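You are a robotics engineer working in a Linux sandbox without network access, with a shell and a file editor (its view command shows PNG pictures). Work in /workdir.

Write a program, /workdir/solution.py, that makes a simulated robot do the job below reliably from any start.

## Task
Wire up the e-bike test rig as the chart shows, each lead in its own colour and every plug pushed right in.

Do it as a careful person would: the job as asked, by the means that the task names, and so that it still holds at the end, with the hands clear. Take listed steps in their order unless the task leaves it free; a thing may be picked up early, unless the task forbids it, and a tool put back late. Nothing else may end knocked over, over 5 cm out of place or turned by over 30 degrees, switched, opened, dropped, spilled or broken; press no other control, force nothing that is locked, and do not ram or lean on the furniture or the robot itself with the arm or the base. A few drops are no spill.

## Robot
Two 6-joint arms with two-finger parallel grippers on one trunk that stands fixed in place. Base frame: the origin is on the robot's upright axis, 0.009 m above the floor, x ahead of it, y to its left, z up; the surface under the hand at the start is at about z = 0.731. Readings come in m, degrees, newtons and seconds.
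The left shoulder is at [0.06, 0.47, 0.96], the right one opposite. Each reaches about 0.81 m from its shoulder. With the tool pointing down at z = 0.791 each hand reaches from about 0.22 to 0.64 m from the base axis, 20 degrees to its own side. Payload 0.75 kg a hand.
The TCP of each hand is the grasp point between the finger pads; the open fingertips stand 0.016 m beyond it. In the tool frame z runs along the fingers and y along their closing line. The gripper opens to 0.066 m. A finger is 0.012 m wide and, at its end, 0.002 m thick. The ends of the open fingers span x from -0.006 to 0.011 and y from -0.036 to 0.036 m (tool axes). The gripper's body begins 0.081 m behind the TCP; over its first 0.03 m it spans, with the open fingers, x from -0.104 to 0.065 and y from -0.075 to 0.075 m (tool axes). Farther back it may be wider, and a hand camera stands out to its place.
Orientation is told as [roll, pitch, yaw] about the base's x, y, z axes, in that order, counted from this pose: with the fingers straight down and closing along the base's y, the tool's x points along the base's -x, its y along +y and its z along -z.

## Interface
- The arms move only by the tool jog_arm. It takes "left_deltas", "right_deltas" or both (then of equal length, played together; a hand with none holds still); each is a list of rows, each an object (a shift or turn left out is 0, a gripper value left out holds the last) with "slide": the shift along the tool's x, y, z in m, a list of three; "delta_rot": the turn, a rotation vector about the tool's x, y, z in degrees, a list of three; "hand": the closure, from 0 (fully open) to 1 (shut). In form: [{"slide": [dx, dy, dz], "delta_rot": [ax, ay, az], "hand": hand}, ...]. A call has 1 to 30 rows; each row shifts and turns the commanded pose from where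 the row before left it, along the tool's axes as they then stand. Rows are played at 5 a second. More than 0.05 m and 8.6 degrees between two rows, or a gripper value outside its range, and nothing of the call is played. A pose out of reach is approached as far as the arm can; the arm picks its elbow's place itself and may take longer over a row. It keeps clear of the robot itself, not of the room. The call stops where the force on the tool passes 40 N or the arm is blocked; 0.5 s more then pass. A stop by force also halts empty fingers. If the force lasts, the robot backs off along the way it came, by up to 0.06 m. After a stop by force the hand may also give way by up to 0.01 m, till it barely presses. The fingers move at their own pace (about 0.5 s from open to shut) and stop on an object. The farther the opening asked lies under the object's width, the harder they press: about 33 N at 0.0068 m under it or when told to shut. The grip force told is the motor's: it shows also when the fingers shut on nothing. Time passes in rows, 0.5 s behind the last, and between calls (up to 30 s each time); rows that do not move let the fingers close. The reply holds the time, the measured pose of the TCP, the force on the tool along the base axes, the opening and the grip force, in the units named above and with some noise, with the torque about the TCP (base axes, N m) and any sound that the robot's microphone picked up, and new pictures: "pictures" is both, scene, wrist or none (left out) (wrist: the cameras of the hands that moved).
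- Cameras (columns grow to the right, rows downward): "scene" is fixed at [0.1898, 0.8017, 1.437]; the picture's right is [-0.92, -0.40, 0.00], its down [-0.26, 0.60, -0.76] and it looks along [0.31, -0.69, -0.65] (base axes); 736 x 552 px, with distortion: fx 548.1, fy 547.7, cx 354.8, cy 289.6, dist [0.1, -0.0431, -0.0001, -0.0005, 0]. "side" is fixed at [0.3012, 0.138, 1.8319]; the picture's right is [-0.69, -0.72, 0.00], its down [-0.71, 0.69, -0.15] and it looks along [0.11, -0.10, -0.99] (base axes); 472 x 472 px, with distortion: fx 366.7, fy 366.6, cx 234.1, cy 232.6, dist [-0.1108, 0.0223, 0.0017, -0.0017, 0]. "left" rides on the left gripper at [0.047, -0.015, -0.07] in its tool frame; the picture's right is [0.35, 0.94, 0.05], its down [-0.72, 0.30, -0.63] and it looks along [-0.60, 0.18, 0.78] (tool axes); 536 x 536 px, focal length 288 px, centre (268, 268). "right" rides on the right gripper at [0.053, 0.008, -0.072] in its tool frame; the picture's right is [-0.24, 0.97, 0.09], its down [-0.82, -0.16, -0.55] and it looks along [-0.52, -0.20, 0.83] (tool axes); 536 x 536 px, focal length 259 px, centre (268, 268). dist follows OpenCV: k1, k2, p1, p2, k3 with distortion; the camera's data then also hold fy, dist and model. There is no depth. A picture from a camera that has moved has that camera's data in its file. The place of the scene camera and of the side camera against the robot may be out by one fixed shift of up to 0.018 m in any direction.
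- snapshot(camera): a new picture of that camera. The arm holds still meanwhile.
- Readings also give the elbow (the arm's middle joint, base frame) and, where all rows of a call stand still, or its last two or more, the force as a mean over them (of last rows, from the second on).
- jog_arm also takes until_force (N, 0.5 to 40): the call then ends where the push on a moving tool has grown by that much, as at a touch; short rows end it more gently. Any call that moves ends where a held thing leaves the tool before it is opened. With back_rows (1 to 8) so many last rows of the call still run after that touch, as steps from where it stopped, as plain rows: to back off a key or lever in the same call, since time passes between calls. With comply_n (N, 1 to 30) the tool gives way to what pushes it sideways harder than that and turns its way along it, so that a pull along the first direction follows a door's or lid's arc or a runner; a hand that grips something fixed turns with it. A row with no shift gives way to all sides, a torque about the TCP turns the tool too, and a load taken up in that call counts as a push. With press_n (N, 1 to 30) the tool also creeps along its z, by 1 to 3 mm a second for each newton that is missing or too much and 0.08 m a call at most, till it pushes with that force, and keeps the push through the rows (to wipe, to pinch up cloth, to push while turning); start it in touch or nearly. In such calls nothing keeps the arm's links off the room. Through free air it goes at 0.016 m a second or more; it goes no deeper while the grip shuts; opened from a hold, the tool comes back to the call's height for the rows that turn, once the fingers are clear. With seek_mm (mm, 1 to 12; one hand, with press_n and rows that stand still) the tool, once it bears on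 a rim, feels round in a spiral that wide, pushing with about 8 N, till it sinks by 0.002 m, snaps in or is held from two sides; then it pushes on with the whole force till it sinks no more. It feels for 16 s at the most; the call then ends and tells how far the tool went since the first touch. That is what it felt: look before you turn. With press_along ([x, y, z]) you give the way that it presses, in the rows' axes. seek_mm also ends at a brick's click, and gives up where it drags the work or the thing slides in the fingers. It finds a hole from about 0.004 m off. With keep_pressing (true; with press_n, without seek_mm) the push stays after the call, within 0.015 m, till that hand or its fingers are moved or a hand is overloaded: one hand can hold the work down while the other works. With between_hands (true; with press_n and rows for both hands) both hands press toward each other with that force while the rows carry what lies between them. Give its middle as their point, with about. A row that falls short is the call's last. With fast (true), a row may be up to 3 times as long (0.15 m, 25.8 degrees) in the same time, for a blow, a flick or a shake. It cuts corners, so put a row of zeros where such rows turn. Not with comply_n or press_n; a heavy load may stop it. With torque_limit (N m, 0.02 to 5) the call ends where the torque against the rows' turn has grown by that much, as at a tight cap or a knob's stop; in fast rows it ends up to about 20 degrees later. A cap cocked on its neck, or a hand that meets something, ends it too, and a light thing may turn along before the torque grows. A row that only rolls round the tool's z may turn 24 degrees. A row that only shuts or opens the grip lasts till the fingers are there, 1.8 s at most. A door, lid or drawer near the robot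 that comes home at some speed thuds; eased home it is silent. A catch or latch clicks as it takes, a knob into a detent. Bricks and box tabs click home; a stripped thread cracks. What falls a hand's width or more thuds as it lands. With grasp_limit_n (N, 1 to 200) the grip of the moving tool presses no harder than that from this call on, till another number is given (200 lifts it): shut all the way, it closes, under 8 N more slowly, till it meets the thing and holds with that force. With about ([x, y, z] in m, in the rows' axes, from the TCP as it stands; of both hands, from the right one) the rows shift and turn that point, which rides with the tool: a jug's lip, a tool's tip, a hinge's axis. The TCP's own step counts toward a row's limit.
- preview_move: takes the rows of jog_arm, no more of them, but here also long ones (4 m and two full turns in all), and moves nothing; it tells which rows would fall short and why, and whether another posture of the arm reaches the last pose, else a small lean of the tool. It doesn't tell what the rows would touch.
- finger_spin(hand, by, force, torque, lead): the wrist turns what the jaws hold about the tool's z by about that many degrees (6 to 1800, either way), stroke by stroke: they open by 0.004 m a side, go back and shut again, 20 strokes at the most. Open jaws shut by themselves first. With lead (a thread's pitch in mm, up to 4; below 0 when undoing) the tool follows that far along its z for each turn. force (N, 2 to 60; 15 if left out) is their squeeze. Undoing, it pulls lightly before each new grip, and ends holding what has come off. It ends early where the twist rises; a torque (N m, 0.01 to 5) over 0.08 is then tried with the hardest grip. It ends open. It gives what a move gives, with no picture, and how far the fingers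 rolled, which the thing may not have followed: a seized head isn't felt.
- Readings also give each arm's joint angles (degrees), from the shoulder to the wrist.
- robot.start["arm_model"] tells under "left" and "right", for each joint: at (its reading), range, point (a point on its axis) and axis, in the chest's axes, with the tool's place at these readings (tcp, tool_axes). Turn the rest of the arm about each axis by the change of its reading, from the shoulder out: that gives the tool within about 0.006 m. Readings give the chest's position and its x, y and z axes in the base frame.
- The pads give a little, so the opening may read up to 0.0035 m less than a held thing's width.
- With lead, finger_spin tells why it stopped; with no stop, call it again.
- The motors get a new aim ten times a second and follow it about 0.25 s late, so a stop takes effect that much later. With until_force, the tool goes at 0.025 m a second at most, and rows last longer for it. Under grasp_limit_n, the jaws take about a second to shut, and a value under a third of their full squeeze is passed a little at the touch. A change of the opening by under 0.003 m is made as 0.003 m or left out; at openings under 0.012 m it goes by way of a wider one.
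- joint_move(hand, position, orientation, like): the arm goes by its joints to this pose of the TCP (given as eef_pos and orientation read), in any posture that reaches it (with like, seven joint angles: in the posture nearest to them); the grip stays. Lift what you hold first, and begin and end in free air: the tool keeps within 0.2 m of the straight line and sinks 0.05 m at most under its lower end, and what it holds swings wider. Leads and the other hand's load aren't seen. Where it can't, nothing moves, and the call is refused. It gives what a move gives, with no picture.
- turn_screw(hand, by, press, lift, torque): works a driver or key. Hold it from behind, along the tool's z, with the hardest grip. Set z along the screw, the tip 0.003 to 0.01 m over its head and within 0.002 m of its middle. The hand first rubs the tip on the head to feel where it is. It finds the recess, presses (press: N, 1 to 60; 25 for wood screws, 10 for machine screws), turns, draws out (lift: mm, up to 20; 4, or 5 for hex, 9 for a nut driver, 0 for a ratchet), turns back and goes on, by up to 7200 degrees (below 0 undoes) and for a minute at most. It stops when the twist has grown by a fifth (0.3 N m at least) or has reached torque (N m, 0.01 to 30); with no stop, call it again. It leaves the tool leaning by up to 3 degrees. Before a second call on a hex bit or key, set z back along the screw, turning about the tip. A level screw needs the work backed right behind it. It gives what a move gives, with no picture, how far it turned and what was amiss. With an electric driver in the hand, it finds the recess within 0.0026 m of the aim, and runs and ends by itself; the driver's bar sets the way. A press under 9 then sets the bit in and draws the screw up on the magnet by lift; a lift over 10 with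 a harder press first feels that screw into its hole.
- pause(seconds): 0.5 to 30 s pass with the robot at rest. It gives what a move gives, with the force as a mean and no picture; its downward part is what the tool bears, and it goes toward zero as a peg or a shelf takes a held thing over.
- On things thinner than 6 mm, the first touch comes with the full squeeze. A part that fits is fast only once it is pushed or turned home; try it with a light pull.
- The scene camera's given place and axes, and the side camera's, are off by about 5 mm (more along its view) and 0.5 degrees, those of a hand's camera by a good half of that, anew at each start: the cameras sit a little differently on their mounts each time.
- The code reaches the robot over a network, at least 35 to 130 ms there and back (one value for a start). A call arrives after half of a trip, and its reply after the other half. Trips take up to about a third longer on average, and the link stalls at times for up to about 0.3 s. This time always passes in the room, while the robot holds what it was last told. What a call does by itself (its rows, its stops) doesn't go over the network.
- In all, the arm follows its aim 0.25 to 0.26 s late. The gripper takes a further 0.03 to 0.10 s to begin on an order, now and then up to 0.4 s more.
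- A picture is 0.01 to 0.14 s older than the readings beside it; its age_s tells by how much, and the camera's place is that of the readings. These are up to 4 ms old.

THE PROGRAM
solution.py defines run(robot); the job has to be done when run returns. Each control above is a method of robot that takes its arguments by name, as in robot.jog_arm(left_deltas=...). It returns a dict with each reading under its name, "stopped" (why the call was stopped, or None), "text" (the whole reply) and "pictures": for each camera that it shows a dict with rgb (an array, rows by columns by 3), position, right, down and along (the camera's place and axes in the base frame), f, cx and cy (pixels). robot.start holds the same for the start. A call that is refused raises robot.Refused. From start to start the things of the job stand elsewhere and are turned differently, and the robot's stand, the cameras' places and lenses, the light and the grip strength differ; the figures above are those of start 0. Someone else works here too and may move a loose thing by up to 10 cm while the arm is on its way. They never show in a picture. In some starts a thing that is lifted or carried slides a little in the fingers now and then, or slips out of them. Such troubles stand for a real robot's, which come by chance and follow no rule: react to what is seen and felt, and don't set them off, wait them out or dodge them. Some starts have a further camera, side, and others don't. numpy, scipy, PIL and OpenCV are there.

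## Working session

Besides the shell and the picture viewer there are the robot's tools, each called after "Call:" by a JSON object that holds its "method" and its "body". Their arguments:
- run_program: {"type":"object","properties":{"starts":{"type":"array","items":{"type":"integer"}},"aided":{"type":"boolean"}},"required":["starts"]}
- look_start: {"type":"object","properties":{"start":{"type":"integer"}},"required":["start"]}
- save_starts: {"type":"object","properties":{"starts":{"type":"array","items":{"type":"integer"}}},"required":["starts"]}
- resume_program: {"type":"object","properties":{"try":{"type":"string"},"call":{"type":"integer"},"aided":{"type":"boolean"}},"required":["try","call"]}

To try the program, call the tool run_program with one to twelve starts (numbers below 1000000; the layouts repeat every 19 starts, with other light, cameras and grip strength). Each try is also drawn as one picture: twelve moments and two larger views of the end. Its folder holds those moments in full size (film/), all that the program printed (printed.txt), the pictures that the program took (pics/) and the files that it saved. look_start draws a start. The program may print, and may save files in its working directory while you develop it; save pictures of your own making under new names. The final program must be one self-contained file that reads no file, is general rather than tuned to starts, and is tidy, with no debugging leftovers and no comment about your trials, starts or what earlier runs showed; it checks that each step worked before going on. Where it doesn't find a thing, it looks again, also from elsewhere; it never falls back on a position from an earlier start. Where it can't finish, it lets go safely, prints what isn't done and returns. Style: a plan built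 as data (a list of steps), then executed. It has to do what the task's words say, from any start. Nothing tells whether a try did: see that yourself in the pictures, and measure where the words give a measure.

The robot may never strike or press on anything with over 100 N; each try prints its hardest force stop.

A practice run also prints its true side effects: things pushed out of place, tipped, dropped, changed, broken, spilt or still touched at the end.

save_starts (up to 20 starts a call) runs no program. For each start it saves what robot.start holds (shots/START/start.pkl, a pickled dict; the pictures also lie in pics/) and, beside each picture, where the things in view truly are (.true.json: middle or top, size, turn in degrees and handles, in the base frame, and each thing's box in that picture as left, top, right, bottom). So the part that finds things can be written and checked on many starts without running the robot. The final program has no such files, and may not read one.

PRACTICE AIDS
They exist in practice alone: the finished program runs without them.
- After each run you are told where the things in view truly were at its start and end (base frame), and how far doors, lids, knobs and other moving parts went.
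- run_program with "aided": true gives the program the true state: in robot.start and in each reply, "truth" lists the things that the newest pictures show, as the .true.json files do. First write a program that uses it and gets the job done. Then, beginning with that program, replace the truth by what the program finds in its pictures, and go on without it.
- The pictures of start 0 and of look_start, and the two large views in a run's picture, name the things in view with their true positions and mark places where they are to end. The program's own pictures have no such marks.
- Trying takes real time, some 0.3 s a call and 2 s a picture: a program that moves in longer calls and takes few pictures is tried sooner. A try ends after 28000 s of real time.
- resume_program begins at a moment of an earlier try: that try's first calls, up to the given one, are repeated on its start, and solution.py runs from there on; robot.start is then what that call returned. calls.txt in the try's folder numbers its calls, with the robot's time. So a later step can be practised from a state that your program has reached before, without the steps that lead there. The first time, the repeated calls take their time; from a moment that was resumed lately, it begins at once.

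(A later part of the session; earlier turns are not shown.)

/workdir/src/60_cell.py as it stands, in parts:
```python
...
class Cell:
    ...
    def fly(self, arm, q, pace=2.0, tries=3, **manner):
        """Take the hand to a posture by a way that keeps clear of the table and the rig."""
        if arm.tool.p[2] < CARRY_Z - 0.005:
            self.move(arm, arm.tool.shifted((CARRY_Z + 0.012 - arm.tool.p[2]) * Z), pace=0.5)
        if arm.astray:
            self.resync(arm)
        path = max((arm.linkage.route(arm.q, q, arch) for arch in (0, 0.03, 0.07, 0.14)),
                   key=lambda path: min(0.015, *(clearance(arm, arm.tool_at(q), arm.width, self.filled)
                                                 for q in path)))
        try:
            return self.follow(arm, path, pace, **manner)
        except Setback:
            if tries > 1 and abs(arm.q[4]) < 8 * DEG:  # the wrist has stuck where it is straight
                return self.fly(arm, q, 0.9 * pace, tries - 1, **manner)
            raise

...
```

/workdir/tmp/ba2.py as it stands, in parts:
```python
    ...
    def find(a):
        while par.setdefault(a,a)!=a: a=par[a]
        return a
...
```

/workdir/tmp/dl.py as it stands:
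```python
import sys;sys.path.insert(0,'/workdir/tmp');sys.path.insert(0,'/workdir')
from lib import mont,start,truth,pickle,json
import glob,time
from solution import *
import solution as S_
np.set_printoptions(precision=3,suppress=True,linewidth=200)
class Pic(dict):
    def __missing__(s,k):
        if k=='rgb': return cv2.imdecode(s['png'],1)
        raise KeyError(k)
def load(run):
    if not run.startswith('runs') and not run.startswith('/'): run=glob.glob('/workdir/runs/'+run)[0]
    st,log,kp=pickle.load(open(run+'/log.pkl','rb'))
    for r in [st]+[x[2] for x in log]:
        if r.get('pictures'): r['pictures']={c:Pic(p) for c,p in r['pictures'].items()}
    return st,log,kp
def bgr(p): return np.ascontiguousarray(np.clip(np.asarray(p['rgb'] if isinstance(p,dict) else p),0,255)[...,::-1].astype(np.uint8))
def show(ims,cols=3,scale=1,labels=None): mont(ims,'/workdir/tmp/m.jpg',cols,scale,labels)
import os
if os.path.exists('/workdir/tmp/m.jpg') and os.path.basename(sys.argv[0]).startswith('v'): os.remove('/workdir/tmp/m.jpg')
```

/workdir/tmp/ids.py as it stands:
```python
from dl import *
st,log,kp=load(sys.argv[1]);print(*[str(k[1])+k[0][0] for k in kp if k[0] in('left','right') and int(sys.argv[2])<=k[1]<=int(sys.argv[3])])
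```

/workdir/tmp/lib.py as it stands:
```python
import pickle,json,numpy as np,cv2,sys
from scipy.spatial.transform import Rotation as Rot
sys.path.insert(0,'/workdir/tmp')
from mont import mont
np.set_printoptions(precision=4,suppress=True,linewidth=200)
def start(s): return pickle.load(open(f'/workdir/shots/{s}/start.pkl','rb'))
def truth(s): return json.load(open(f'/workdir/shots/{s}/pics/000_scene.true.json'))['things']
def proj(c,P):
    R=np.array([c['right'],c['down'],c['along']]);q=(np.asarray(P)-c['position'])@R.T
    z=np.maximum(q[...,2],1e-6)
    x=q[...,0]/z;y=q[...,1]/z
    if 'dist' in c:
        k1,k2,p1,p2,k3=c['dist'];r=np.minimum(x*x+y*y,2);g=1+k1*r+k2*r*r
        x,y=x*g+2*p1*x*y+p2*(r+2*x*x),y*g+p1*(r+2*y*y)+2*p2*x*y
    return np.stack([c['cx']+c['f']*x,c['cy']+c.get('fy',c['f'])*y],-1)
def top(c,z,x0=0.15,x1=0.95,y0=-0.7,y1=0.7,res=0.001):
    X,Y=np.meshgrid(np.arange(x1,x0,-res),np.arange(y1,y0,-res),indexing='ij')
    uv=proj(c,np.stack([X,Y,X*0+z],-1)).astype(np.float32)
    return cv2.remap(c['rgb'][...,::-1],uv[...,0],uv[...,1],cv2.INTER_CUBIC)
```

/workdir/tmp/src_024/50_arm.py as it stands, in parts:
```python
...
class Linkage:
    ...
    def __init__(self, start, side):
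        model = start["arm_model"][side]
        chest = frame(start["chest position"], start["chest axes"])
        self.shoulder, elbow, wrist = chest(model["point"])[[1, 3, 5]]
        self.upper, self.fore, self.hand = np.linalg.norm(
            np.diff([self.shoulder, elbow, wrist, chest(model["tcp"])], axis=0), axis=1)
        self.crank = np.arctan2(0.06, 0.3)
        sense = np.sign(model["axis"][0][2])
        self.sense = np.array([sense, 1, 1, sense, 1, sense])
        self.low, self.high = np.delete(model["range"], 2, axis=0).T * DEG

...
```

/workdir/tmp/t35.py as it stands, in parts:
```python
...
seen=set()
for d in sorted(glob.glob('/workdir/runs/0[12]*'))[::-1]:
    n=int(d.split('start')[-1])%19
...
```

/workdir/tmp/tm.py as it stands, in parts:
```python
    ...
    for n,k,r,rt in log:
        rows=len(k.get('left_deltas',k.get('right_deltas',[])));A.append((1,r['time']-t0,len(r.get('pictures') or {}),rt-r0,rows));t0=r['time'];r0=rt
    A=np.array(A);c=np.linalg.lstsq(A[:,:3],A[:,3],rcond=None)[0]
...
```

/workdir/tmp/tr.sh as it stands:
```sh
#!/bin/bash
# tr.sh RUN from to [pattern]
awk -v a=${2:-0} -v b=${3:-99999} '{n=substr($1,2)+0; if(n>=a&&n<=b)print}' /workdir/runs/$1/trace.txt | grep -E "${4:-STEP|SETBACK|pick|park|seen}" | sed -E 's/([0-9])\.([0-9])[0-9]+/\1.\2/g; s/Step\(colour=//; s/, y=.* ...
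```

```bash
cd /workdir; cat src/85_park* src/90_plan*
```

```text
# ------------------------------------------------- laying a plug down on its way

RETILT_COST = 4
RELAY_COST = 45  # of a spot from which a plug would have to be moved once more


def lean(grip):
    return ((grip.tilt - Grip().tilt) / (12 * DEG)) ** 2 + (grip.roll / (10 * DEG)) ** 2


# The grips that are good enough to push a plug in with, and their costs.
FIRM_GRIPS = {grip: lean(grip) + (grip.roll / (14 * DEG)) ** 4
              for grip in (Grip(tilt * DEG, roll * DEG, Grip().along if tilt > 15 else 0.002)
                           for roll, tilt in product((0, -9, 9, -18, 18, -26, 26), (25, 19, 31, 12, 37, 0)))}
LEVEL_GRIPS = [Grip(tilt * DEG, opening=0.018) for tilt in (25, 32, 39)]


@lru_cache(None)
def tilted_entries(cell, step, arm, tilt):
    return list(entries(cell, step, arm, in_hand(Plug(step.colour, LYING_Z * Z, X), Grip(tilt))))


def retilted_entries(cell, step, arm):
    return [goal.plus(RETILT_COST) for grip in LEVEL_GRIPS for goal in tilted_entries(cell, step, arm, grip.tilt)]


def usual_entries(cell, step, arm, tilt):
    return tilted_entries(cell, step, arm, tilt) + retilted_entries(cell, step, arm)


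def cramped(cell, colour, middles, axes):
    """For plugs of this colour that lie with these middles and axes, the cost of other leads close by."""
    others = (cell.leads >= 0) & (cell.leads != COLOURS.index(colour))
    room = on_grid(cv2.distanceTransform(np.uint8(~others), cv2.DIST_L2, 3) * GRID_STEP,
                   middles[:, None] + np.array([[-0.03], [-0.008], [0.008], [0.02]]) * axes[:, None])
    return 2 * np.maximum(1 - room / (0.01, 0.025, 0.025, 0.012), 0).sum(axis=1)


def leave_lying(cell, step, arm, opening=Grip().opening):
    cell.laid[step] = arm.tool(arm.held.middle)
    cell.hints[step.colour] = cell.laid[step][1]
    let_go(cell, arm, opening)


def retilt(cell, step, arm):
    """If the socket calls for another tilt, set the held plug down, loosen the fingers and take it anew."""
    def best(goals, last_heading=0.0):
        return carry(cell, step, arm.q, arm.held.moved(arm.tool).heading, goals, last_heading)

    def settings():
        x, aside, headings = np.array(list(product(np.arange(-0.2, -0.07, 0.03), np.linspace(-0.075, 0.075, 7),
                                                   (-0.5, 0, 0.5)))).T
        middles = np.c_[x, step.y + aside, np.full(len(x), LYING_Z)]
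        costs = 3 * cramped(cell, step.colour, middles, direction(headings))
        costs += 15 * apart(middles, step.other_y * Y) - 10 * x
        for middle, heading, cost in zip(middles, headings, costs):
            spot = Plug(step.colour, middle, direction(heading))
            for grip in LEVEL_GRIPS:
                way = best(descents(cell, arm, grip_pose(spot, grip), spot, grip.opening), heading)
                if way.cost < np.inf:
                    onward = carry(cell, step, way.q, heading, tilted_entries(cell, step, arm, grip.tilt))
                    yield Choice(cost + way.cost + onward.cost + lean(grip) / 2, way.q, (spot, grip))

    if best(retilted_entries(cell, step, arm)).cost < best(entries(cell, step, arm, arm.held)).cost:
        choice = cheapest(settings())
        cell.travel(arm, choice, pace=0.7)
        spot, grip = choice.what
        pose = grip_pose(spot, grip)
        trace("retilt", choice.cost, pose.p * 1e3, spot.heading / DEG, grip.tilt / DEG)
        free = lower(cell, arm, pose.shifted((spot.middle - pose(arm.held.middle)) * (1, 1, 0) + 0.004 * Z))
        leave_lying(cell, step, arm, grip.opening)
        settle(cell, arm, pose, free)
        see_held(arm, take(cell, arm, spot, grip))


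@lru_cache(None)
def ways_in(cell, step):
    """For each hand and firm grip, what it costs at the least to put the step's plug in with them."""
    return [Choice(cost + cheapest(usual_entries(cell, step, arm, grip.tilt)).cost, what=(arm, grip))
            for (grip, cost), arm in product(FIRM_GRIPS.items(), cell.arms)]


@lru_cache(None)
def prospect(cell, step, x, y, heading):
    """How much worse than at best a plug that lies there can be taken to the step's socket."""
    spot = Plug(step.colour, np.array([x, y, LYING_Z]), direction(heading))
    least = cheapest(ways_in(cell, step)).cost
    best = least + RELAY_COST + 60 * apart(spot.middle, (-0.12, step.y, 0))
    for cost, _, (arm, grip) in ways_in(cell, step):
        if cost < best:
            for strain, q, _ in descents(cell, arm, grip_pose(spot, grip), spot, grip.opening):
                entry = carry(cell, step, q, heading, usual_entries(cell, step, arm, grip.tilt))
                best = min(best, FIRM_GRIPS[grip] + strain + entry.cost)
    return best - least


def resting_spots(cell, step, plug):
    """Ways for this plug to lie elsewhere, each pointing as its lead would hold it there, and their costs.

    The lead's bend is to stay on the table, and its legs are not to cross.
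    """
    middles = GRID[110:291:15, 110:891:15].reshape(-1, 3)
    bends = plug.middle - LEG * plug.axis - np.outer(0.3 * apart(middles, plug.middle), X)
    bends[:, 2] = LYING_Z
    costs = 4 * apart(middles, plug.middle) + ((middles[:, 0] + 0.13) / 0.06) ** 2
    for anchor in cell.anchors(plug.colour):
        costs += np.interp(apart(middles, anchor), np.array([1.5, 1.85, 1.86]) * LEG, (0, 8, np.inf))
        for _ in range(20):
            bends = anchor + 0.85 * LEG * unit(middles + LEG * unit(bends - middles) - anchor)
    axes = unit(middles - bends)
    headings = np.arctan2(axes[:, 1], axes[:, 0])
    costs += cramped(cell, plug.colour, middles, axes) + 0.3 * headings ** 2
    costs += (from_edge(middles - LEG * axes).clip(max=0) / 0.02) ** 2
    if step.other_y not in cell.filled:
        splay = wrap(np.sign(step.y - step.other_y) * (headings - cell.trailing.get(step, 0)) - np.pi / 2) + np.pi / 2
        costs += (splay.clip(max=0) / (25 * DEG)) ** 2
    return [Choice(costs[k], what=Plug(plug.colour, middles[k], axes[k])) for k in np.argsort(costs)]


def parking(cell, step, arm, held, q, start, limit=np.inf):
    """The best pose, if its cost is under the limit, in which to lay down a plug that was taken up at start."""
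    best, heading = Choice(), held.moved(arm.tool_at(q)).heading
    for cost, _, spot in resting_spots(cell, step, start):
        for roll in np.array([0, -12, 12, -24, 24]) * DEG:
            rolled = cost + (roll / (10 * DEG)) ** 2
            if rolled >= limit:
                break
            pose = laying_pose(held, spot, roll)
            laying = carry(cell, step, q, heading, descents(cell, arm, pose, spot, Grip().opening), spot.heading)
            if rolled + laying.cost < limit:
                onward = prospect(cell, step, *spot.middle[:2], round(spot.heading / 0.15) * 0.15)
                if rolled + laying.cost + onward < limit:
                    limit = rolled + laying.cost + onward
                    best = Choice(limit, laying.q, pose)
    return best


def put_down(cell, step, arm):
    """Lay the held plug on a free spot, from which it can be taken to the step's socket."""
    choice = parking(cell, step, arm, arm.held, arm.q, arm.taken)
    cell.travel(arm, choice, pace=0.7)
    pose = choice.what
    trace("park", choice.cost, arm.held.moved(pose).middle * 1e3, arm.held.moved(pose).heading / DEG, choice.q / DEG)
    lower(cell, arm, pose.shifted(0.002 * Z))
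    leave_lying(cell, step, arm)
    cell.move(arm, pose.shifted(0.06 * Z), pace=0.3)


def haul(cell, step, arm):
    """Lift the held cord towards the rig, so that a plug which hangs over the table's edge comes up."""
    anchor, = cell.anchors(step.colour) or [np.array([-0.045, arm.tool.p[1], LYING_Z])]
    arm.held = arm.held.shifted(max(2 * LEG - apart(anchor, arm.taken.middle), 0) * arm.held.axis)
    plug = arm.held.moved(arm.tool)
    heading = -np.sign(anchor[1]) * np.pi / 2

    def lifts():
        for slant, swing in product((0.3, 0.6, 1, 1.5), (0, -0.5, 0.5)):
            pose = Pose(anchor + apart(anchor, arm.tool.p) * unit(Z - 0.3 * X + (slant - 0.3) * direction(heading)),
                        about(Z, heading + swing - plug.heading) @ arm.tool.R)
            if clearance(arm, pose, 0, cell.filled) > 0.01:
                yield from (choice.plus(3 * slant + abs(swing)) for choice in arm.postures(pose))

    choice = carry(cell, step, arm.q, plug.heading, lifts(), heading)
    trace("haul", choice)
    cell.travel(arm, choice, pace=0.4)


# -------------------------------------------------------------------- the plan

Step = namedtuple("Step", "colour socket y other_y")  # one plug to put in; its lead's other end goes to other_y
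Pick = namedtuple("Pick", "arm grip direct")  # if not direct, the plug is first laid down elsewhere
DETOUR_COST = 5
LEANS = [(tilt * DEG, roll * DEG) for tilt, roll in product((25, 12, 0, 35), (0, -10, 10, -20, 20, -28, 28))]
BODY_HOLDS = ((-0.003, 0.024), (-0.003, 0.02))
CORD_HOLDS = ((-0.04, 0.018), (-0.06, 0.02), (-0.09, 0.022), (-0.12, 0.022))


def lead_heading(plugs):
    return np.angle(sum(np.exp(1j * plug.heading) for plug in plugs))


def end_for(cell, step, plugs):
    """Which of the lead's loose plugs is for this step.

    The left-hand one goes to the left one of the sockets, so that the lead does not kink.
    """
    if step in cell.laid and apart(plugs[0].middle, plugs[-1].middle) > 0.06:
        return min(plugs, key=lambda plug: apart(plug.middle, cell.laid[step]))
    left = direction(lead_heading(plugs) + np.pi / 2)
    return max(plugs, key=lambda plug: plug.middle @ left * (step.y - step.other_y))


def choose_pick(cell, step, plug, by_cord):
    """With which hand and how to take the plug for this step. What has been tried before counts as worse."""
    def picks(arm, grips, direct):
        first = next(iter(grips))
        target = straightened(cell, plug, first)
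        hold = crowding(cell, target, first) * (0.5 if target is plug else 1.5) + 3 * (target is not plug)
        for grip, cost in grips.items():
            for strain, q, _ in descents(cell, arm, grip_pose(target, grip), target, grip.opening):
                repeats = sum(tried == step and np.abs(q - before).max() < 9 * DEG for tried, before in cell.picks)
                yield Choice(cost + hold - 60 * grip.along + strain + 2 * repeats ** 2, q, Pick(arm, grip, direct))

    def onward(choice, limit):
        arm, grip, direct = choice.what
        if direct:
            return carry(cell, step, choice.q, plug.heading, usual_entries(cell, step, arm, grip.tilt))
        target, least = straightened(cell, plug, grip), cheapest(ways_in(cell, step)).cost
        return parking(cell, step, arm, in_hand(target, grip), choice.q, target, limit - least).plus(least)

    if cheapest(ways_in(cell, step)).cost == np.inf:
        raise Setback("no hand reaches the socket")
    choices, best = [], Choice()
    for arm in cell.arms:
        choices += [] if by_cord else picks(arm, FIRM_GRIPS, True)
        for hold in CORD_HOLDS + (() if by_cord else BODY_HOLDS):
            grips = [Grip(*leaning, *hold) for leaning in LEANS]
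            choices.append(cheapest(picks(arm, {grip: DETOUR_COST + lean(grip) for grip in grips}, False)))
    for choice in sorted(choices, key=lambda choice: choice.cost):
        if choice.cost < best.cost:
            best = cheapest([best, choice.plus(onward(choice, best.cost - choice.cost).cost)])
    if best.cost == np.inf:
        raise Setback("no hand can take the plug where it lies")
    trace("pick", best.cost, best.what.arm.side, plug.middle * 1e3, plug.heading / DEG, np.array(best.what.grip[:3]) / (DEG, DEG, 1e-3), best.what.direct, best.q / DEG)
    return best


def fetch(cell, step, by_cord):
    """Pick up the plug for this step, after a close look at it. Returns how it was taken."""
    plug = None
    for last in (False, False, True):
        if not plug:
            plugs = find_plugs(cell, step.colour)
            plug = end_for(cell, step, plugs)
            if len(plugs) == 2 or step not in cell.trailing:
                cell.trailing[step] = (plugs[-1] if plug is plugs[0] else plugs[0]).heading
        cell.hints[step.colour] = plug.middle[1]
        hanging = not plug.share and from_edge(plug.middle) < 0.02
        choice = choose_pick(cell, step, plug, by_cord or hanging)
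        arm, grip, direct = choice.what
        view = cell.travel(arm, choice, opening=HOVER_OPENING, look=True)
        expected, plug = plug, min((near for near in loose_plugs(cell, view)
                                    if near.colour == step.colour and apart(near.middle, plug.middle) < 0.03),
                                   key=lambda near: apart(near.middle, plug.middle),
                                   default=plug if last or grip.along < CORD_ALONG else None)
        if plug and apart(plug.middle, expected.middle) < 0.016 and apart(plug.axis, expected.axis) < 0.3:
            cell.picks.append((step, choice.q))
            view = pick_up(cell, arm, plug, grip)
            if direct:
                see_held(arm, view)
            if hanging and plug is expected:
                haul(cell, step, arm)
            return choice.what
    raise Setback("the plug was not where it had been seen")


def connect(cell, step, afresh):
    """Bring a plug to the step's socket, by way of the table if it lies badly or has to change hands.

    With afresh, it is first drawn into the open by its cord.
    """
    if step.y in cell.filled:
        return press_home(cell, step, afresh)
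    for by_cord in (afresh, False, False, False):
        pick = fetch(cell, step, by_cord)
        if pick.direct:
            cell.hints[step.colour] = np.clip(cell.hints[step.colour], step.y - 1.5 * LEG, step.y + 1.5 * LEG)
            retilt(cell, step, pick.arm)
            return plug_in(cell, step, pick.arm)
        put_down(cell, step, pick.arm)
    raise Setback("the plug could not be brought within reach of the socket")


def free_hands(cell, step):
    """After a setback, lay down what a hand still holds: on a free spot or, if it is caught, where it is."""
    for arm in cell.arms:
        aloft = arm.held and step.y not in cell.filled and arm.tool(arm.held.middle)[2] > LYING_Z + 0.015
        if aloft and arm.width > 0.001:
            caught = arm.astray
            with suppress(Setback):
                ease_off(cell, arm)
                cell.move(arm, arm.tool.shifted(-np.clip(arm.tool.p[0] + 0.09, 0, 0.05) * X), pace=0.2)
                if not caught:
                    put_down(cell, step, arm)
            with suppress(Setback):
                if arm.held:
                    sink = min(clearance(arm, arm.tool, arm.width), arm.tool.p[2] - TABLE_Z - FINGERTIP - 0.005)
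                    cell.move(arm, arm.tool.shifted(-sink * Z), pace=0.2)
        if arm.held:
            with suppress(Setback):
                leave_lying(cell, step, arm)


def carry_out(cell, step):
    """Try to do one step, a few times over if need be."""
    for cached in (tilted_entries, ways_in, prospect):
        cached.cache_clear()
    for afresh in (False, False, True, False, False):
        try:
            trace("STEP", step)
            return connect(cell, step, afresh)
        except Setback as setback:
            trace("SETBACK", setback)
            cell.troubles[step] = setback
            free_hands(cell, step)


def inspect(cell, plan):
    """Look along the sockets. Returns the steps whose plugs are not seen to be right in."""
    done = set()
    for step in sorted(plan, key=lambda step: step.y):
        if step not in done and step.y in cell.filled:
            with suppress(Setback):
                view = cell.look_at((-0.01, step.y, 0), 0.25 * X - Z, 0.19, (-40, -20, 0, 20, 40, 160, 180, 200))
                done.update(near for near in plan
                            if abs(near.y - step.y) < 0.09 and depth_seen(view, near) >= HOME_DEPTH)
    return [step for step in plan if step not in done]


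def lead_steps(colour, sockets, ends):
    """A lead's two steps. Its plug on the rig's side goes first, so that the other trails behind in the open."""
    (first_y, first), (second_y, second) = sorted(sockets, reverse=bool(lead_heading(ends) < 0))
    return Step(colour, first, first_y, second_y), Step(colour, second, second_y, first_y)


def burial(step, later, ends):
    """How badly the step's lead, once plugged in, lies over the lead with these ends that goes in later."""
    half, angles = abs(step.y - step.other_y) / 2, np.linspace(0, np.pi, 40)
    loop = np.c_[-0.045 - (1.2 * LEG - 0.6 * half) * np.sin(angles),
                 (step.y + step.other_y) / 2 + half * np.cos(angles), np.full(len(angles), LYING_Z)]
    cost = 0
    for plug in ends:
        leg = plug.middle - np.outer(np.linspace(0, LEG, 20), plug.axis)
        covered = np.exp(-(apart(leg[:, None], loop).min(axis=1) / 0.03) ** 2)
        hooked = 1 + 2 * ((later.y * Y - leg) @ plug.axis < 0)  # the plug has to go back over the crossing
        cost += covered[0] + np.max(covered * hooked * np.linspace(1, 0.3, len(leg)))
    return cost


def make_plan(cell):
    """One step for each plug, the leads in the order in which they bury one another least."""
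    find_rig(cell)
    ports = dict(zip(read_labels(cell), BLOCK_Y))
    for arm in cell.arms:
        tune(cell, arm)
    plugs, ends, steps = [], {}, {}
    for y in (-0.29, 0, 0.29):
        with suppress(Setback):
            plugs = distinct(plugs + look_at_table(cell, y))
    for number, colour, port in read_chart(cell):
        ends[colour] = [plug for plug in plugs if plug.colour == colour][:2] or find_plugs(cell, colour)
        cell.hints[colour] = ends[colour][0].middle[1]
        steps[colour] = lead_steps(colour, [(CONTROLLER_Y[NUMBERS.index(number)], f"controller {number}"),
                                            (ports[port], port)], ends[colour])
    harm = {(first, later): burial(steps[first][0], steps[later][0], ends[later]) + 2 * ends[later][0].middle[0]
            for first, later in permutations(steps, 2)}
    order = min(permutations(steps), key=lambda order: sum(harm[pair] for pair in combinations(order, 2)))
    trace("order", order, *[(pair, round(burial(steps[pair[0]][0], steps[pair[1]][0], ends[pair[1]]), 1)) for pair in combinations(order, 2) if harm[pair] > 0])
    return [step for colour in order for step in steps[colour]]


def run(robot):
    cell = Cell(robot)
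    try:
        plan = make_plan(cell)
    except Setback as setback:
        print(f"Nothing is wired: {setback}.")
        return
    undone = plan
    for _ in range(3):
        for step in undone:
            carry_out(cell, step)
        undone = inspect(cell, plan)
        if not undone:
            break
    for arm in cell.arms:
        with suppress(Setback):
            cell.rest(arm)
    for step in undone:
        print(f"Not done: {step.colour} lead to {step.socket} ({cell.troubles.get(step, 'not seen right in')}).")
    print(f"{len(plan) - len(undone)} of {len(plan)} plugs are right in.")
```

```bash
cd /workdir/tmp; ./tr.sh 025_start11 0 99999 "STEP|SETBACK|pick|park|retilt" 170 45; cat lg.py | head -30
```

```text
#24 STEP 'orange', 'THROTTLE'
#26 pick 2.3 right [-146.9 118.4 -28.8] 95.7 [19.0 0.0 -3.0] True [52.1 40.5 77.5 15.3 51.3 127.9]
#67 STEP 'orange', 'controller 5'
#68 pick 1.6 right [-172.0 -48.5 -28.8] 86.4 [25.0 0.0 -3.0] True [38.3 17.0 122.5 37.8 31.2 100.1]
#104 STEP 'blue', 'HORN'
#106 pick 10.8 left [-32.7 367.1 -31.5] 85.9 [12.0 -10.0 -3.0] False [-36.0 32.2 91.3 18.4 55.3 47.2]
#114 park 2.6 [-95.0 180.0 -28.5] 16.8 [-55.8 36.6 82.5 13.1 57.6 101.2]
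#122 pick 1.4 right [-94.9 184.0 -31.6] 17.3 [31.0 9.0 -3.0] True [65.7 50.2 63.0 -27.8 44.5 -112.3]
#160 STEP 'blue', 'controller 6'
#162 pick 1.6 right [-149.1 95.1 -30.5] 74.3 [25.0 0.0 -3.0] True [53.6 31.7 96.0 15.3 32.0 147.4]
#195 STEP 'yellow', 'controller 1'
#196 pick 7.7 right [-81.1 62.7 -30.3] 116.9 [12.0 -9.0 2.0] True [44.6 42.8 72.1 9.0 55.5 102.4]
#232 STEP 'yellow', 'HEADLAMP'
#233 pick 0.7 left [-174.2 143.6 -32.6] 77.2 [19.0 0.0 -3.0] True [-64.6 55.6 47.9 11.5 91.2 37.7]
#271 STEP 'green', 'controller 4'
#272 pick 12.5 left [-198.6 319.0 -32.2] 51.6 [0.0 10.0 -3.0] False [-48.7 21.3 110.6 -2.2 58.0 81.5]
#281 park 1.7 [-110.0 105.0 -28.5] -13.0 [-56.1 46.4 63.1 -0.3 70.4 137.6]
#292 pick 6.2 right [-112.2 104.7 -33.8] -13.5 [19.0 0.0 -3.0] True [65.3 53.2 53.6 -21.4 72.8 -93.8]
#376 SETBACK the plug is not right in
#376 STEP 'green', 'controller 4'
#400 SETBACK the plug is not right in
#400 STEP 'green', 'controller 4'
#401 SETBACK the plug has come out of the socket
#401 STEP 'green', 'controller 4'
#402 pick 3.5 right [-116.1 83.0 -33.0] -1.2 [19.0 0.0 -3.0] True [64.0 43.7 71.8 -22.0 60.3 -103.7]
#405 pick 2.2 right [-116.7 80.3 -33.2] -0.2 [19.0 0.0 -3.0] True [63.8 42.8 73.5 -22.1 59.1 -104.5]
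#409 pick 2.2 right [-117.0 80.3 -33.3] -0.4 [19.0 0.0 -3.0] True [63.9 42.9 73.4 -22.1 59.3 -104.3]
#413 SETBACK a move was cut short (out of reach)
#413 STEP 'green', 'controller 4'
#428 SETBACK no loose green plug was found
#428 STEP 'green', 'DISPLAY'
#443 SETBACK no loose green plug was found
#443 STEP 'green', 'DISPLAY'
#458 SETBACK no loose green plug was found
#458 STEP 'green', 'DISPLAY'
#473 SETBACK no loose green plug was found
#473 STEP 'green', 'DISPLAY'
#488 SETBACK no loose green plug was found
#488 STEP 'green', 'DISPLAY'
#503 SETBACK no loose green plug was found
#503 STEP 'red', 'BRAKE'
#518 SETBACK no loose red plug was found
#518 STEP 'red', 'BRAKE'
#533 SETBACK no loose red plug was found
#533 STEP 'red', 'BRAKE'
from dl import *
np.set_printoptions(precision=1)
st,log,kp=load(sys.argv[1])
for i in range(int(sys.argv[2]),int(sys.argv[3])+1):
    n,k,r,_=log[i-1];s='left' if 'left_deltas' in k or k.get('hand')=='left' else 'right'
    print(i,n[:5],s[0],len(k.get(s+'_deltas',[])),np.round(np.array(r[s+'_eef_pos'])*1e3).astype(int),np.delete(r[s+'_joint angles'],2),'F',np.round(r[s+'_contact_force']).astype(int),'w',round(r[s+'_width']*1e3,1),(r['stopped'] or '')[11:50])
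```

```bash
cd /workdir/tmp; python3 lg.py 025_start11 400 420; cat dl.py | head -20; python3 - <<'E'
from dl import *
st,log,kp=load('025_start11')
for i in (403,404,406,413,414):
    print(i, log[i-1][2]['text'][:420].replace('\n',' | '))
E
```

```text
400 jog_a r 11 [332 -26 811] [  64.9   38.    84.6  -22.7   49.9 -112.4] F [ 3  5 -2] w 24.4 
401 jog_a r 4 [373 -73 803] [  59.4   35.6   91.7  -28.8   44.4 -106.8] F [ 2  6 -2] w 24.4 
402 jog_a r 14 [332 -85 985] [ 49.2  38.6  49.3  14.2 111.   47.6] F [-4 -6 -2] w 65.9 
403 jog_a r 13 [286  23 820] [  71.5   43.6   71.1  -19.5   61.6 -104. ] F [0 1 2] w 36.0 
404 jog_a r 13 [ 340 -396  978] [ 14.8  -8.6 115.7   0.   76.2   8.8] F [ 0  0 -3] w 36.0 
405 jog_a l 6 [343  62 982] [45.4 24.9 73.6 25.8 78.8 57.5] F [-2  3 -1] w 65.9 
406 jog_a l 5 [360 430 979] [  7.4  -7.9 114.6   0.3  74.1   7.5] F [4 0 1] w 65.9 
407 jog_a r 13 [285  17 816] [  71.4   43.2   72.9  -19.4   60.8 -104.9] F [-2 -4  1] w 36.0 
408 jog_a r 13 [ 338 -396  975] [ 15.   -8.3 115.9  -0.1  76.2   8.9] F [ 1  0 -2] w 36.0 
409 jog_a l 6 [350  63 982] [44.9 25.4 72.7 25.3 78.9 56.9] F [-3  3  0] w 65.9 
410 jog_a l 5 [359 433 980] [  7.1  -8.5 115.    0.1  73.8   7. ] F [3 0 0] w 65.9 
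411 jog_a r 13 [284  14 815] [  71.6   42.8   73.8  -20.1   60.5 -103.8] F [-2 -5  1] w 36.0 
412 jog_a r 11 [311  18 766] [  68.9   49.8   70.5  -20.8   55.8 -105.8] F [-1  0  2] w 20.0 
413 jog_a r 18 [312  17 766] [  68.9   49.9   70.5  -20.8   55.8 -105.8] F [ 0 -2  2] w 20.0 
414 jog_a r 7 [312  17 766] [  68.9   49.9   70.5  -20.9   55.8 -105.7] F [-1 -1  1] w 20.0 
415 jog_a r 4 [312  17 766] [  68.9   49.9   70.5  -20.9   55.8 -105.7] F [0 0 1] w 20.0 
416 jog_a r 4 [312  17 766] [  68.9   49.9   70.5  -20.9   55.8 -105.7] F [ 0 -1  2] w 20.0 
417 jog_a r 4 [312  17 766] [  68.9   49.9   70.5  -20.9   55.8 -105.7] F [-1 -1  1] w 20.0 
418 jog_a r 4 [312  17 766] [  68.9   49.9   70.5  -20.9   55.8 -105.7] F [-1 -1  2] w 20.0 
419 jog_a r 4 [312  17 766] [  68.9   49.9   70.5  -20.9   55.8 -105.7] F [ 0 -1  1] w 20.0 
420 jog_a r 4 [312  17 766] [  68.9   49.9   70.5  -20.9   55.8 -105.7] F [ 0 -2  2] w 20.0 
import sys;sys.path.insert(0,'/workdir/tmp');sys.path.insert(0,'/workdir')
from lib import mont,start,truth,pickle,json
import glob,time
from solution import *
import solution as S_
np.set_printoptions(precision=3,suppress=True,linewidth=200)
class Pic(dict):
    def __missing__(s,k):
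        if k=='rgb': return cv2.imdecode(s['png'],1)
        raise KeyError(k)
def load(run):
    if not run.startswith('runs') and not run.startswith('/'): run=glob.glob('/workdir/runs/'+run)[0]
    st,log,kp=pickle.load(open(run+'/log.pkl','rb'))
    for r in [st]+[x[2] for x in log]:
        if r.get('pictures'): r['pictures']={c:Pic(p) for c,p in r['pictures'].items()}
    return st,log,kp
def bgr(p): return np.ascontiguousarray(np.clip(np.asarray(p['rgb'] if isinstance(p,dict) else p),0,255)[...,::-1].astype(np.uint8))
def show(ims,cols=3,scale=1,labels=None): mont(ims,'/workdir/tmp/m.jpg',cols,scale,labels)
import os
if os.path.exists('/workdir/tmp/m.jpg') and os.path.basename(sys.argv[0]).startswith('v'): os.remove('/workdir/tmp/m.jpg')
403 time: 554.4 | left_eef_pos: [0.3597, 0.4337, 0.9826] | left_orientation: [0.1, 0.0, 0.1] | left_contact_force: [0.3, 0.0, 0.1] | left_mean force: [0.71, -0.29, 0.85] | left_wrist_torque: [0.08, 0.07, 0.01] | left_width: 0.0659 | left_finger_force: 0.0 | left_joint angles: [7.0, -8.6, 0.0, 114.7, -0.1, 74.0, 7.1] | left_elbow: [0.0741, 0.4681, 1.2659] | right_eef_pos: [0.2863, 0.0231, 0.8204] | right_orientation: [2.1, 17.6, -175.4] | right_
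404 time: 558.1 | left_eef_pos: [0.3597, 0.4337, 0.9826] | left_orientation: [0.1, 0.0, 0.1] | left_contact_force: [0.5, -0.8, 1.3] | left_wrist_torque: [0.06, 0.08, 0.01] | left_width: 0.0659 | left_finger_force: 0.1 | left_joint angles: [7.0, -8.6, 0.0, 114.7, -0.1, 74.0, 7.1] | left_elbow: [0.0741, 0.4681, 1.2659] | right_eef_pos: [0.3397, -0.3962, 0.9779] | right_orientation: [-0.5, 3.2, 5.9] | right_contact_force: [0.5, 0.5, -3.0] | right_
406 time: 562.7 | left_eef_pos: [0.3595, 0.4304, 0.979] | left_orientation: [-0.2, 0.9, 0.3] | left_contact_force: [3.7, -0.4, 0.7] | left_wrist_torque: [-0.03, 0.12, 0.02] | left_width: 0.0659 | left_finger_force: 0.0 | left_joint angles: [7.4, -7.9, 0.0, 114.6, 0.3, 74.1, 7.5] | left_elbow: [0.0782, 0.468, 1.2648] | right_eef_pos: [0.3397, -0.396, 0.9781] | right_orientation: [-0.4, 3.2, 5.9] | right_contact_force: [0.6, 0.5, -2.0] | right_wr
413 time: 581.9 | left_eef_pos: [0.3586, 0.4329, 0.9799] | left_orientation: [0.0, 0.4, 0.0] | left_contact_force: [1.8, -0.8, 0.1] | left_wrist_torque: [-0.05, -0.05, 0.02] | left_width: 0.0659 | left_finger_force: 0.0 | left_joint angles: [7.1, -8.5, 0.0, 115.0, 0.0, 73.8, 7.0] | left_elbow: [0.0748, 0.4679, 1.2651] | right_eef_pos: [0.3115, 0.0174, 0.7659] | right_orientation: [3.0, 17.7, -173.6] | right_contact_force: [-0.1, -2.4, 2.4] | ri
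414 time: 582.8 | left_eef_pos: [0.3586, 0.4329, 0.9799] | left_orientation: [0.0, 0.4, 0.0] | left_contact_force: [2.2, -1.5, -0.2] | left_wrist_torque: [-0.07, -0.06, 0.02] | left_width: 0.0659 | left_finger_force: 0.2 | left_joint angles: [7.1, -8.5, 0.0, 115.0, 0.0, 73.8, 7.0] | left_elbow: [0.0748, 0.4679, 1.2651] | right_eef_pos: [0.3115, 0.0174, 0.7659] | right_orientation: [3.0, 17.7, -173.8] | right_contact_force: [-0.6, -0.9, 1.0] | r
```

```bash
cd /workdir/tmp; ./tr.sh 025_start11 292 402 "STEP|SETBACK|held|entry|seen|retilt|!!|grasp" 170 45
```

```text
#299 grasp -5.5 20.0 11.6
#300 held 0.6 [3.7 0.1 12.0] [54.8 -0.0 16.6] tip [-108.4 106.2 36.7] [-13.2 1.9] w 11.6
#301 held 0.7 [3.4 -0.0 12.4] [54.4 -0.1 17.9] tip [-49.4 -0.9 30.1] [2.2 -0.9] w 11.6
#301 entry 1.9 0.0 [48.7 37.3 85.3 -18.9 49.7 -119.4]
#303 held 0.7 [3.5 0.0 12.2] [54.5 -0.3 17.4] tip [-15.3 -8.0 0.6] [1.9 0.2] w 11.6
#313 held 0.7 [3.4 0.0 12.4] [54.5 -0.2 17.6] tip [-30.5 -18.7 -0.9] [2.9 -0.0] w 11.8
#317 held 0.7 [3.5 0.0 12.3] [54.5 -0.1 17.4] tip [-11.9 -16.2 2.3] [0.5 0.0] w 11.6
#372 !! 511.9 stopped in row 1 (right hand): the arm was blocked; the commanded pose is now the measured one
#373 held 0.7 [2.8 0.0 12.7] [53.8 0.4 19.7] tip [5.0 -19.6 -1.1] [1.4 -3.1] w 11.6
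#376 seen green -0.0 0.8 [5.7 0.0 -0.1] [-2.0 -0.7]
#376 SETBACK the plug is not right in
#376 STEP 'green', 'controller 4'
#378 seen green -0.0 0.7 [6.1 -0.0 0.5] [-2.1 -0.1]
#381 held 0.7 [8.0 -0.0 11.2] [50.0 -0.0 27.9] tip [5.2 -19.9 -0.5] [-0.4 -4.4] w 11.3
#398 !! 540.9 heard: pop
#400 seen green -0.0 0.0 [10.0 0.0 0.0] [0.0 0.0]
#400 SETBACK the plug is not right in
#400 STEP 'green', 'controller 4'
#401 seen green -0.0 0.0 [10.0 0.0 0.0] [0.0 0.0]
#401 SETBACK the plug has come out of the socket
#401 STEP 'green', 'controller 4'
```

```bash
cd /workdir/tmp; python3 - <<'E'
from dl import *
st,log,kp=load('025_start11')
for i in (412,413,414,415):
    t=log[i-1][2]['text']; print(i, t[t.find('chest axes'):][60:600].replace('\n',' | '), log[i-1][2]['stopped'])
print([r for r in log[411][1]['right_deltas']][:2]); print(len(log[412][1]['right_deltas']), log[412][1]['right_deltas'][0])
import glob
for run in sorted(glob.glob('/workdir/runs/0[12]*')):
    try: st,log,kp=load(run)
    except Exception as e: continue
    n=0
    for i,x in enumerate(log):
        t=x[2].get('text','')
        if 'out of reach' in t or 'keeps clear' in t or 'robot itself' in t:
            n+=1
            if n<=2: print(run[-12:],i+1,t[t.find('chest axes'):][65:330].replace('\n',' | '))
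E
```

```text
412 0]] | stops so far: 1 None
413 0]] | stops so far: 1 None
414 0]] | stops so far: 1 None
415 0]] | stops so far: 1 None
[{'slide': [-0.015511048543300654, -0.007750705450593063, -0.004336980093432197], 'delta_rot': [0.4196883952215747, -0.34776633258210665, -1.51622784541382], 'hand': 0.696969696969697}, {'slide': [-0.015325978778633731, -0.008189968641516991, -0.00418500255115184], 'delta_rot': [0.419688395221575, -0.34776633258210854, -1.51622784541382]}]
18 {'slide': [-0.005940196767047601, -0.003027602777227245, -0.0019053012096236221], 'delta_rot': [0.17001996105196657, -0.1159971960739396, -0.6134736216736871]}
s/015_start0 806 
/015_start13 405 
s/015_start3 719 tops so far: 1
s/015_start4 1212 tops so far: 1, the hardest at 41 N
s/015_start4 1221 tops so far: 1, the hardest at 41 N
s/020_start0 384 tops so far: 1
s/020_start0 492 tops so far: 2, the hardest at 40 N
s/020_start7 387 
/023_start20 83 .0002, 1.0]] | stops so far: 3
/025_start11 413 tops so far: 1
/025_start11 414 tops so far: 1
```

```bash
cd /workdir/tmp; ./tr.sh 025_start11 301 399 "push|held" 110 200 | awk 'NR<16 || NR%3==0' | head -48
```

```text
#301 held 0.7 [3.4 -0.0 12.4] [54.4 -0.1 17.9] tip [-49.4 -0.9 30.1] [2.2 -0.9] w 11.6
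#303 held 0.7 [3.5 0.0 12.2] [54.5 -0.3 17.4] tip [-15.3 -8.0 0.6] [1.9 0.2] w 11.6
#303 push 0.0 [-15.3 11.8 0.5] [-3.6 -0.2 0.6] [12.8 -9.3 7.1]
#304 push 0.0 [-22.5 7.6 -7.9] [3.5 14.2 -1.8] [12.8 -14.9 7.0]
#305 push 0.0 [-26.0 6.8 -3.3] [4.2 16.3 -3.2] [16.6 -18.3 11.0]
#306 push 0.0 [-29.0 6.1 -0.7] [3.9 18.0 -2.4] [18.6 -21.3 12.9]
#307 push 0.0 [-29.9 6.0 0.1] [4.8 18.4 -3.4] [20.3 -23.9 13.4]
#308 push 0.0 [-30.7 5.7 0.4] [3.7 19.3 -2.7] [21.3 -26.4 13.4]
#309 push 0.0 [-31.2 5.5 0.9] [4.6 19.7 -3.5] [22.3 -28.7 13.4]
#310 push 0.0 [-30.8 1.1 -0.2] [4.5 18.4 -3.3] [23.1 -30.9 13.1]
#311 push 0.0 [-30.8 1.1 -0.3] [3.3 15.3 -3.5] [23.5 -30.9 13.4]
#312 push 0.0 [-30.9 1.0 -0.4] [1.5 14.7 -4.7] [24.1 -30.9 13.7]
#313 held 0.7 [3.4 0.0 12.4] [54.5 -0.2 17.6] tip [-30.5 -18.7 -0.9] [2.9 -0.0] w 11.8
#317 held 0.7 [3.5 0.0 12.3] [54.5 -0.1 17.4] tip [-11.9 -16.2 2.3] [0.5 0.0] w 11.6
#317 push 0.0 [-11.9 3.6 2.2] [-3.9 -1.3 -0.2] [10.0 -3.3 8.5]
#320 push 0.0 [-10.9 2.1 2.4] [0.9 4.6 0.5] [10.6 -7.4 8.7]
#323 push 0.0 [-10.7 1.4 1.7] [-0.3 5.5 -1.0] [12.1 -9.7 9.5]
#326 push 0.0 [-10.6 1.1 1.7] [-0.7 4.9 -0.5] [13.7 -11.1 10.6]
#329 push 0.0 [-10.4 0.8 1.6] [-2.1 5.0 -0.7] [15.4 -11.9 11.8]
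#332 push 0.0 [-9.3 1.1 2.5] [-4.0 2.4 -0.1] [17.0 -12.5 13.1]
#335 push 0.0 [-6.4 2.0 4.9] [-5.2 2.4 -0.8] [18.0 -13.4 12.7]
#338 push 0.0 [-4.9 1.8 4.4] [-2.6 4.4 1.2] [18.0 -15.2 8.5]
#341 push 0.0 [-4.7 1.3 0.9] [-5.4 3.0 1.5] [18.9 -16.6 8.4]
#344 push 0.0 [-2.7 1.8 2.6] [-5.3 2.4 -0.1] [20.3 -17.3 10.3]
#347 push 0.0 [-1.6 2.0 3.3] [-5.2 2.7 -0.6] [20.6 -19.0 9.2]
#350 push 0.0 [-1.2 1.9 3.3] [-4.5 5.4 0.6] [21.2 -20.6 7.9]
#353 push 0.0 [0.2 1.9 3.0] [-3.7 5.8 -0.1] [21.5 -22.1 6.6]
#356 push 0.0 [0.4 1.7 1.8] [-4.3 6.6 0.0] [22.1 -23.4 6.4]
#359 push 0.0 [0.7 1.6 1.7] [-3.4 6.3 -0.1] [22.7 -24.4 7.6]
#362 push 0.0 [0.8 1.6 1.7] [-4.6 7.8 -0.3] [23.3 -25.2 8.8]
#365 push 3.0 [1.2 1.3 2.0] [-8.5 5.7 -0.5] [23.3 -25.2 8.9]
#368 push 6.0 [2.0 1.1 1.0] [-14.9 3.5 -1.1] [23.3 -25.2 9.3]
#371 push 9.0 [5.4 1.2 0.4] [-17.4 4.1 -0.9] [23.3 -25.2 10.3]
#381 push 0.0 [5.2 0.0 0.0] [-2.7 -1.0 0.8] [4.9 2.6 7.1]
#384 push 3.0 [5.2 0.3 -0.0] [-9.9 -4.1 2.3] [4.9 2.6 7.1]
#387 push 7.5 [5.3 0.7 -0.0] [-16.4 -3.1 3.2] [4.9 2.6 7.1]
#390 push 10.5 [6.7 0.7 -0.4] [-19.4 -4.0 2.4] [4.9 2.4 7.1]
#393 push 13.5 [9.0 1.3 -1.7] [-23.2 -4.7 3.0] [4.9 1.3 7.3]
#396 push 15.0 [10.4 1.3 -1.6] [-23.1 -2.7 0.5] [4.9 0.1 8.6]
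```

```bash
cd /workdir/tmp; python3 - <<'E'
from dl import *
import re,glob
def note(t):
    return ' | '.join(l for l in t.split('\n') if not re.match(r'(time|left_|right_|chest|stops so far)',l))[:330]
st,log,kp=load('025_start11')
for i in (301,302,303,304,305,313,314,315,316,317,412,413,414,415):
    print(i, note(log[i-1][2]['text']))
for run,i in (('015_start0',806),('015_start13',405),('015_start3',719),('020_start0',384),('020_start7',387)):
    st,log,kp=load(run); print(run,i,note(log[i-1][2]['text']))
E
python3 lg.py 025_start11 300 318
```

```text
301 right joints allow a turn about the tool's z of: [290.0, -50.0]
302 right joints allow a turn about the tool's z of: [290.0, -50.0]
303 right joints allow a turn about the tool's z of: [290.0, -50.0]
304 right joints allow a turn about the tool's z of: [290.0, -50.0]
305 right joints allow a turn about the tool's z of: [290.0, -50.0]
313 right joints allow a turn about the tool's z of: [290.0, -50.0]
314 right joints allow a turn about the tool's z of: [290.0, -50.0]
315 right joints allow a turn about the tool's z of: [290.0, -50.0]
316 right joints allow a turn about the tool's z of: [290.0, -50.0]
317 right joints allow a turn about the tool's z of: [290.0, -50.0]
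412 right joints allow a turn about the tool's z of: [280.0, -70.0]
413 right hand out of reach, approached as far as the arm can: row 1 (row 1: the arm would meet the robot's body; short by 0.006 m and 1.0 degrees) | right joints allow a turn about the tool's z of: [280.0, -70.0]
414 right hand out of reach, approached as far as the arm can: row 1 (row 1: the arm would meet the robot's body; short by 0.019 m and 1.0 degrees) | right joints allow a turn about the tool's z of: [0.0, -70.0]
415 right hand out of reach, approached as far as the arm can: row 1 (row 1: the arm would meet the robot's body; short by 0.02 m and 0.0 degrees) | right joints allow a turn about the tool's z of: [0.0, -70.0]
015_start0 806 left hand out of reach, approached as far as the arm can: row 3 (row 3: the arm can't take that pose from this posture; short by 0.078 m and 7.0 degrees) | left joints allow a turn about the tool's z of: [270.0, -140.0]
015_start13 405 right hand out of reach, approached as far as the arm can: row 2 (row 2: the arm can't take that pose from this posture; short by 0.076 m and 9.0 degrees) | right joints allow a turn about the tool's z of: [160.0, -240.0]
015_start3 719 right hand out of reach, approached as far as the arm can: row 2 (row 2: the arm can't take that pose from this posture; short by 0.041 m and 5.0 degrees) | right joints allow a turn about the tool's z of: [150.0, -240.0]
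020_start0 384 left hand out of reach, approached as far as the arm can: row 11 (row 11: the arm can't take that pose from this posture; short by 0.003 m and 3.0 degrees) | left joints allow a turn about the tool's z of: [170.0, -360.0]
020_start7 387 right hand out of reach, approached as far as the arm can: row 1 (row 1: the arm would meet the robot's body; short by 0.005 m and 0.0 degrees) | right joints allow a turn about the tool's z of: [140.0, 0.0]
300 jog_a r 9 [371  17 814] [ 64.3  54.3  52.2 -21.2  72.3 -94.9] F [ 5 10 -2] w 11.6 
301 jog_a r 7 [426 -99 808] [  50.6   37.8   84.8  -18.4   48.5 -119.9] F [ 6 14 -5] w 11.6 
302 jog_a r 7 [ 451 -107  776] [  48.2   43.5   81.   -19.6   47.  -121. ] F [-3  2  1] w 11.6 
303 jog_a r 7 [ 460 -106  778] [  47.5   44.3   79.1  -19.4   47.6 -121.9] F [-4  0  1] w 11.6 
304 jog_a r 3 [ 452 -110  770] [  47.6   44.    81.5  -19.4   45.9 -121.4] F [ 4 14 -2] w 11.6 
305 jog_a r 1 [ 449 -111  774] [  47.8   42.9   82.7  -19.4   45.5 -121.4] F [ 4 16 -3] w 11.8 
306 jog_a r 1 [ 446 -112  777] [  48.    42.    83.9  -19.4   45.  -121.4] F [ 4 18 -2] w 11.8 
307 jog_a r 1 [ 445 -112  778] [  48.    41.7   84.3  -19.5   44.8 -121.4] F [ 5 18 -3] w 11.8 
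308 jog_a r 1 [ 444 -113  778] [  48.    41.4   84.8  -19.5   44.4 -121.4] F [ 4 19 -3] w 11.8 
309 jog_a r 1 [ 444 -113  778] [  48.    41.2   85.1  -19.5   44.1 -121.4] F [ 5 20 -4] w 11.8 
310 jog_a r 1 [ 444 -117  777] [  47.7   41.    85.7  -19.7   43.8 -121.4] F [ 5 18 -3] w 11.8 
311 jog_a r 1 [ 444 -117  777] [  47.7   41.    85.8  -19.7   43.8 -121.5] F [ 3 15 -4] w 11.8 
312 jog_a r 1 [ 444 -117  777] [  47.7   41.    85.7  -19.7   43.9 -121.7] F [ 2 15 -5] w 11.8 
313 jog_a r 1 [ 444 -117  777] [  47.7   41.    85.7  -19.7   43.9 -121.7] F [ 2 16 -3] w 11.8 
314 jog_a r 4 [ 440 -113  776] [  48.3   41.    85.8  -19.5   43.7 -122.4] F [-1  2  1] w 11.6 
315 jog_a r 5 [ 421 -112  778] [  50.    38.9   89.7  -20.4   42.  -119.6] F [ 4  5 -2] w 11.5 
316 jog_a r 5 [ 456 -114  780] [  47.4   42.9   81.3  -20.    47.3 -120.2] F [-4 -1  1] w 11.6 
317 jog_a r 5 [ 463 -113  780] [  46.8   43.8   79.7  -19.6   47.9 -121.3] F [-4 -1  0] w 11.6 
318 jog_a r 1 [ 463 -114  780] [  46.7   43.7   79.7  -19.6   48.  -121.3] F [-1  3  1] w 11.6 
```

```bash
cd /workdir/tmp; python3 ids.py 025_start11 298 320; ls ../runs/025_start11/film | head -30; cat v.py
```

```text
300r 301r 303r 311r 313r 317r
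00_0s.png
01_46s.png
02_107s.png
03_173s.png
04_272s.png
05_418s.png
06_638s.png
07_783s.png
08_964s.png
09_1187s.png
10_1536s.png
11_1824s.png
from dl import *
st,log,kp=load(sys.argv[1]);ims=[];lab=[]
for a in sys.argv[4:]:
    i=int(a.rstrip('lrs'));h=list(log[i-1][2]['pictures'])[0]
    im=bgr(log[i-1][2]['pictures'][h]);ims.append(im);lab.append(a)
show(ims,int(sys.argv[2]),float(sys.argv[3]),lab)
```

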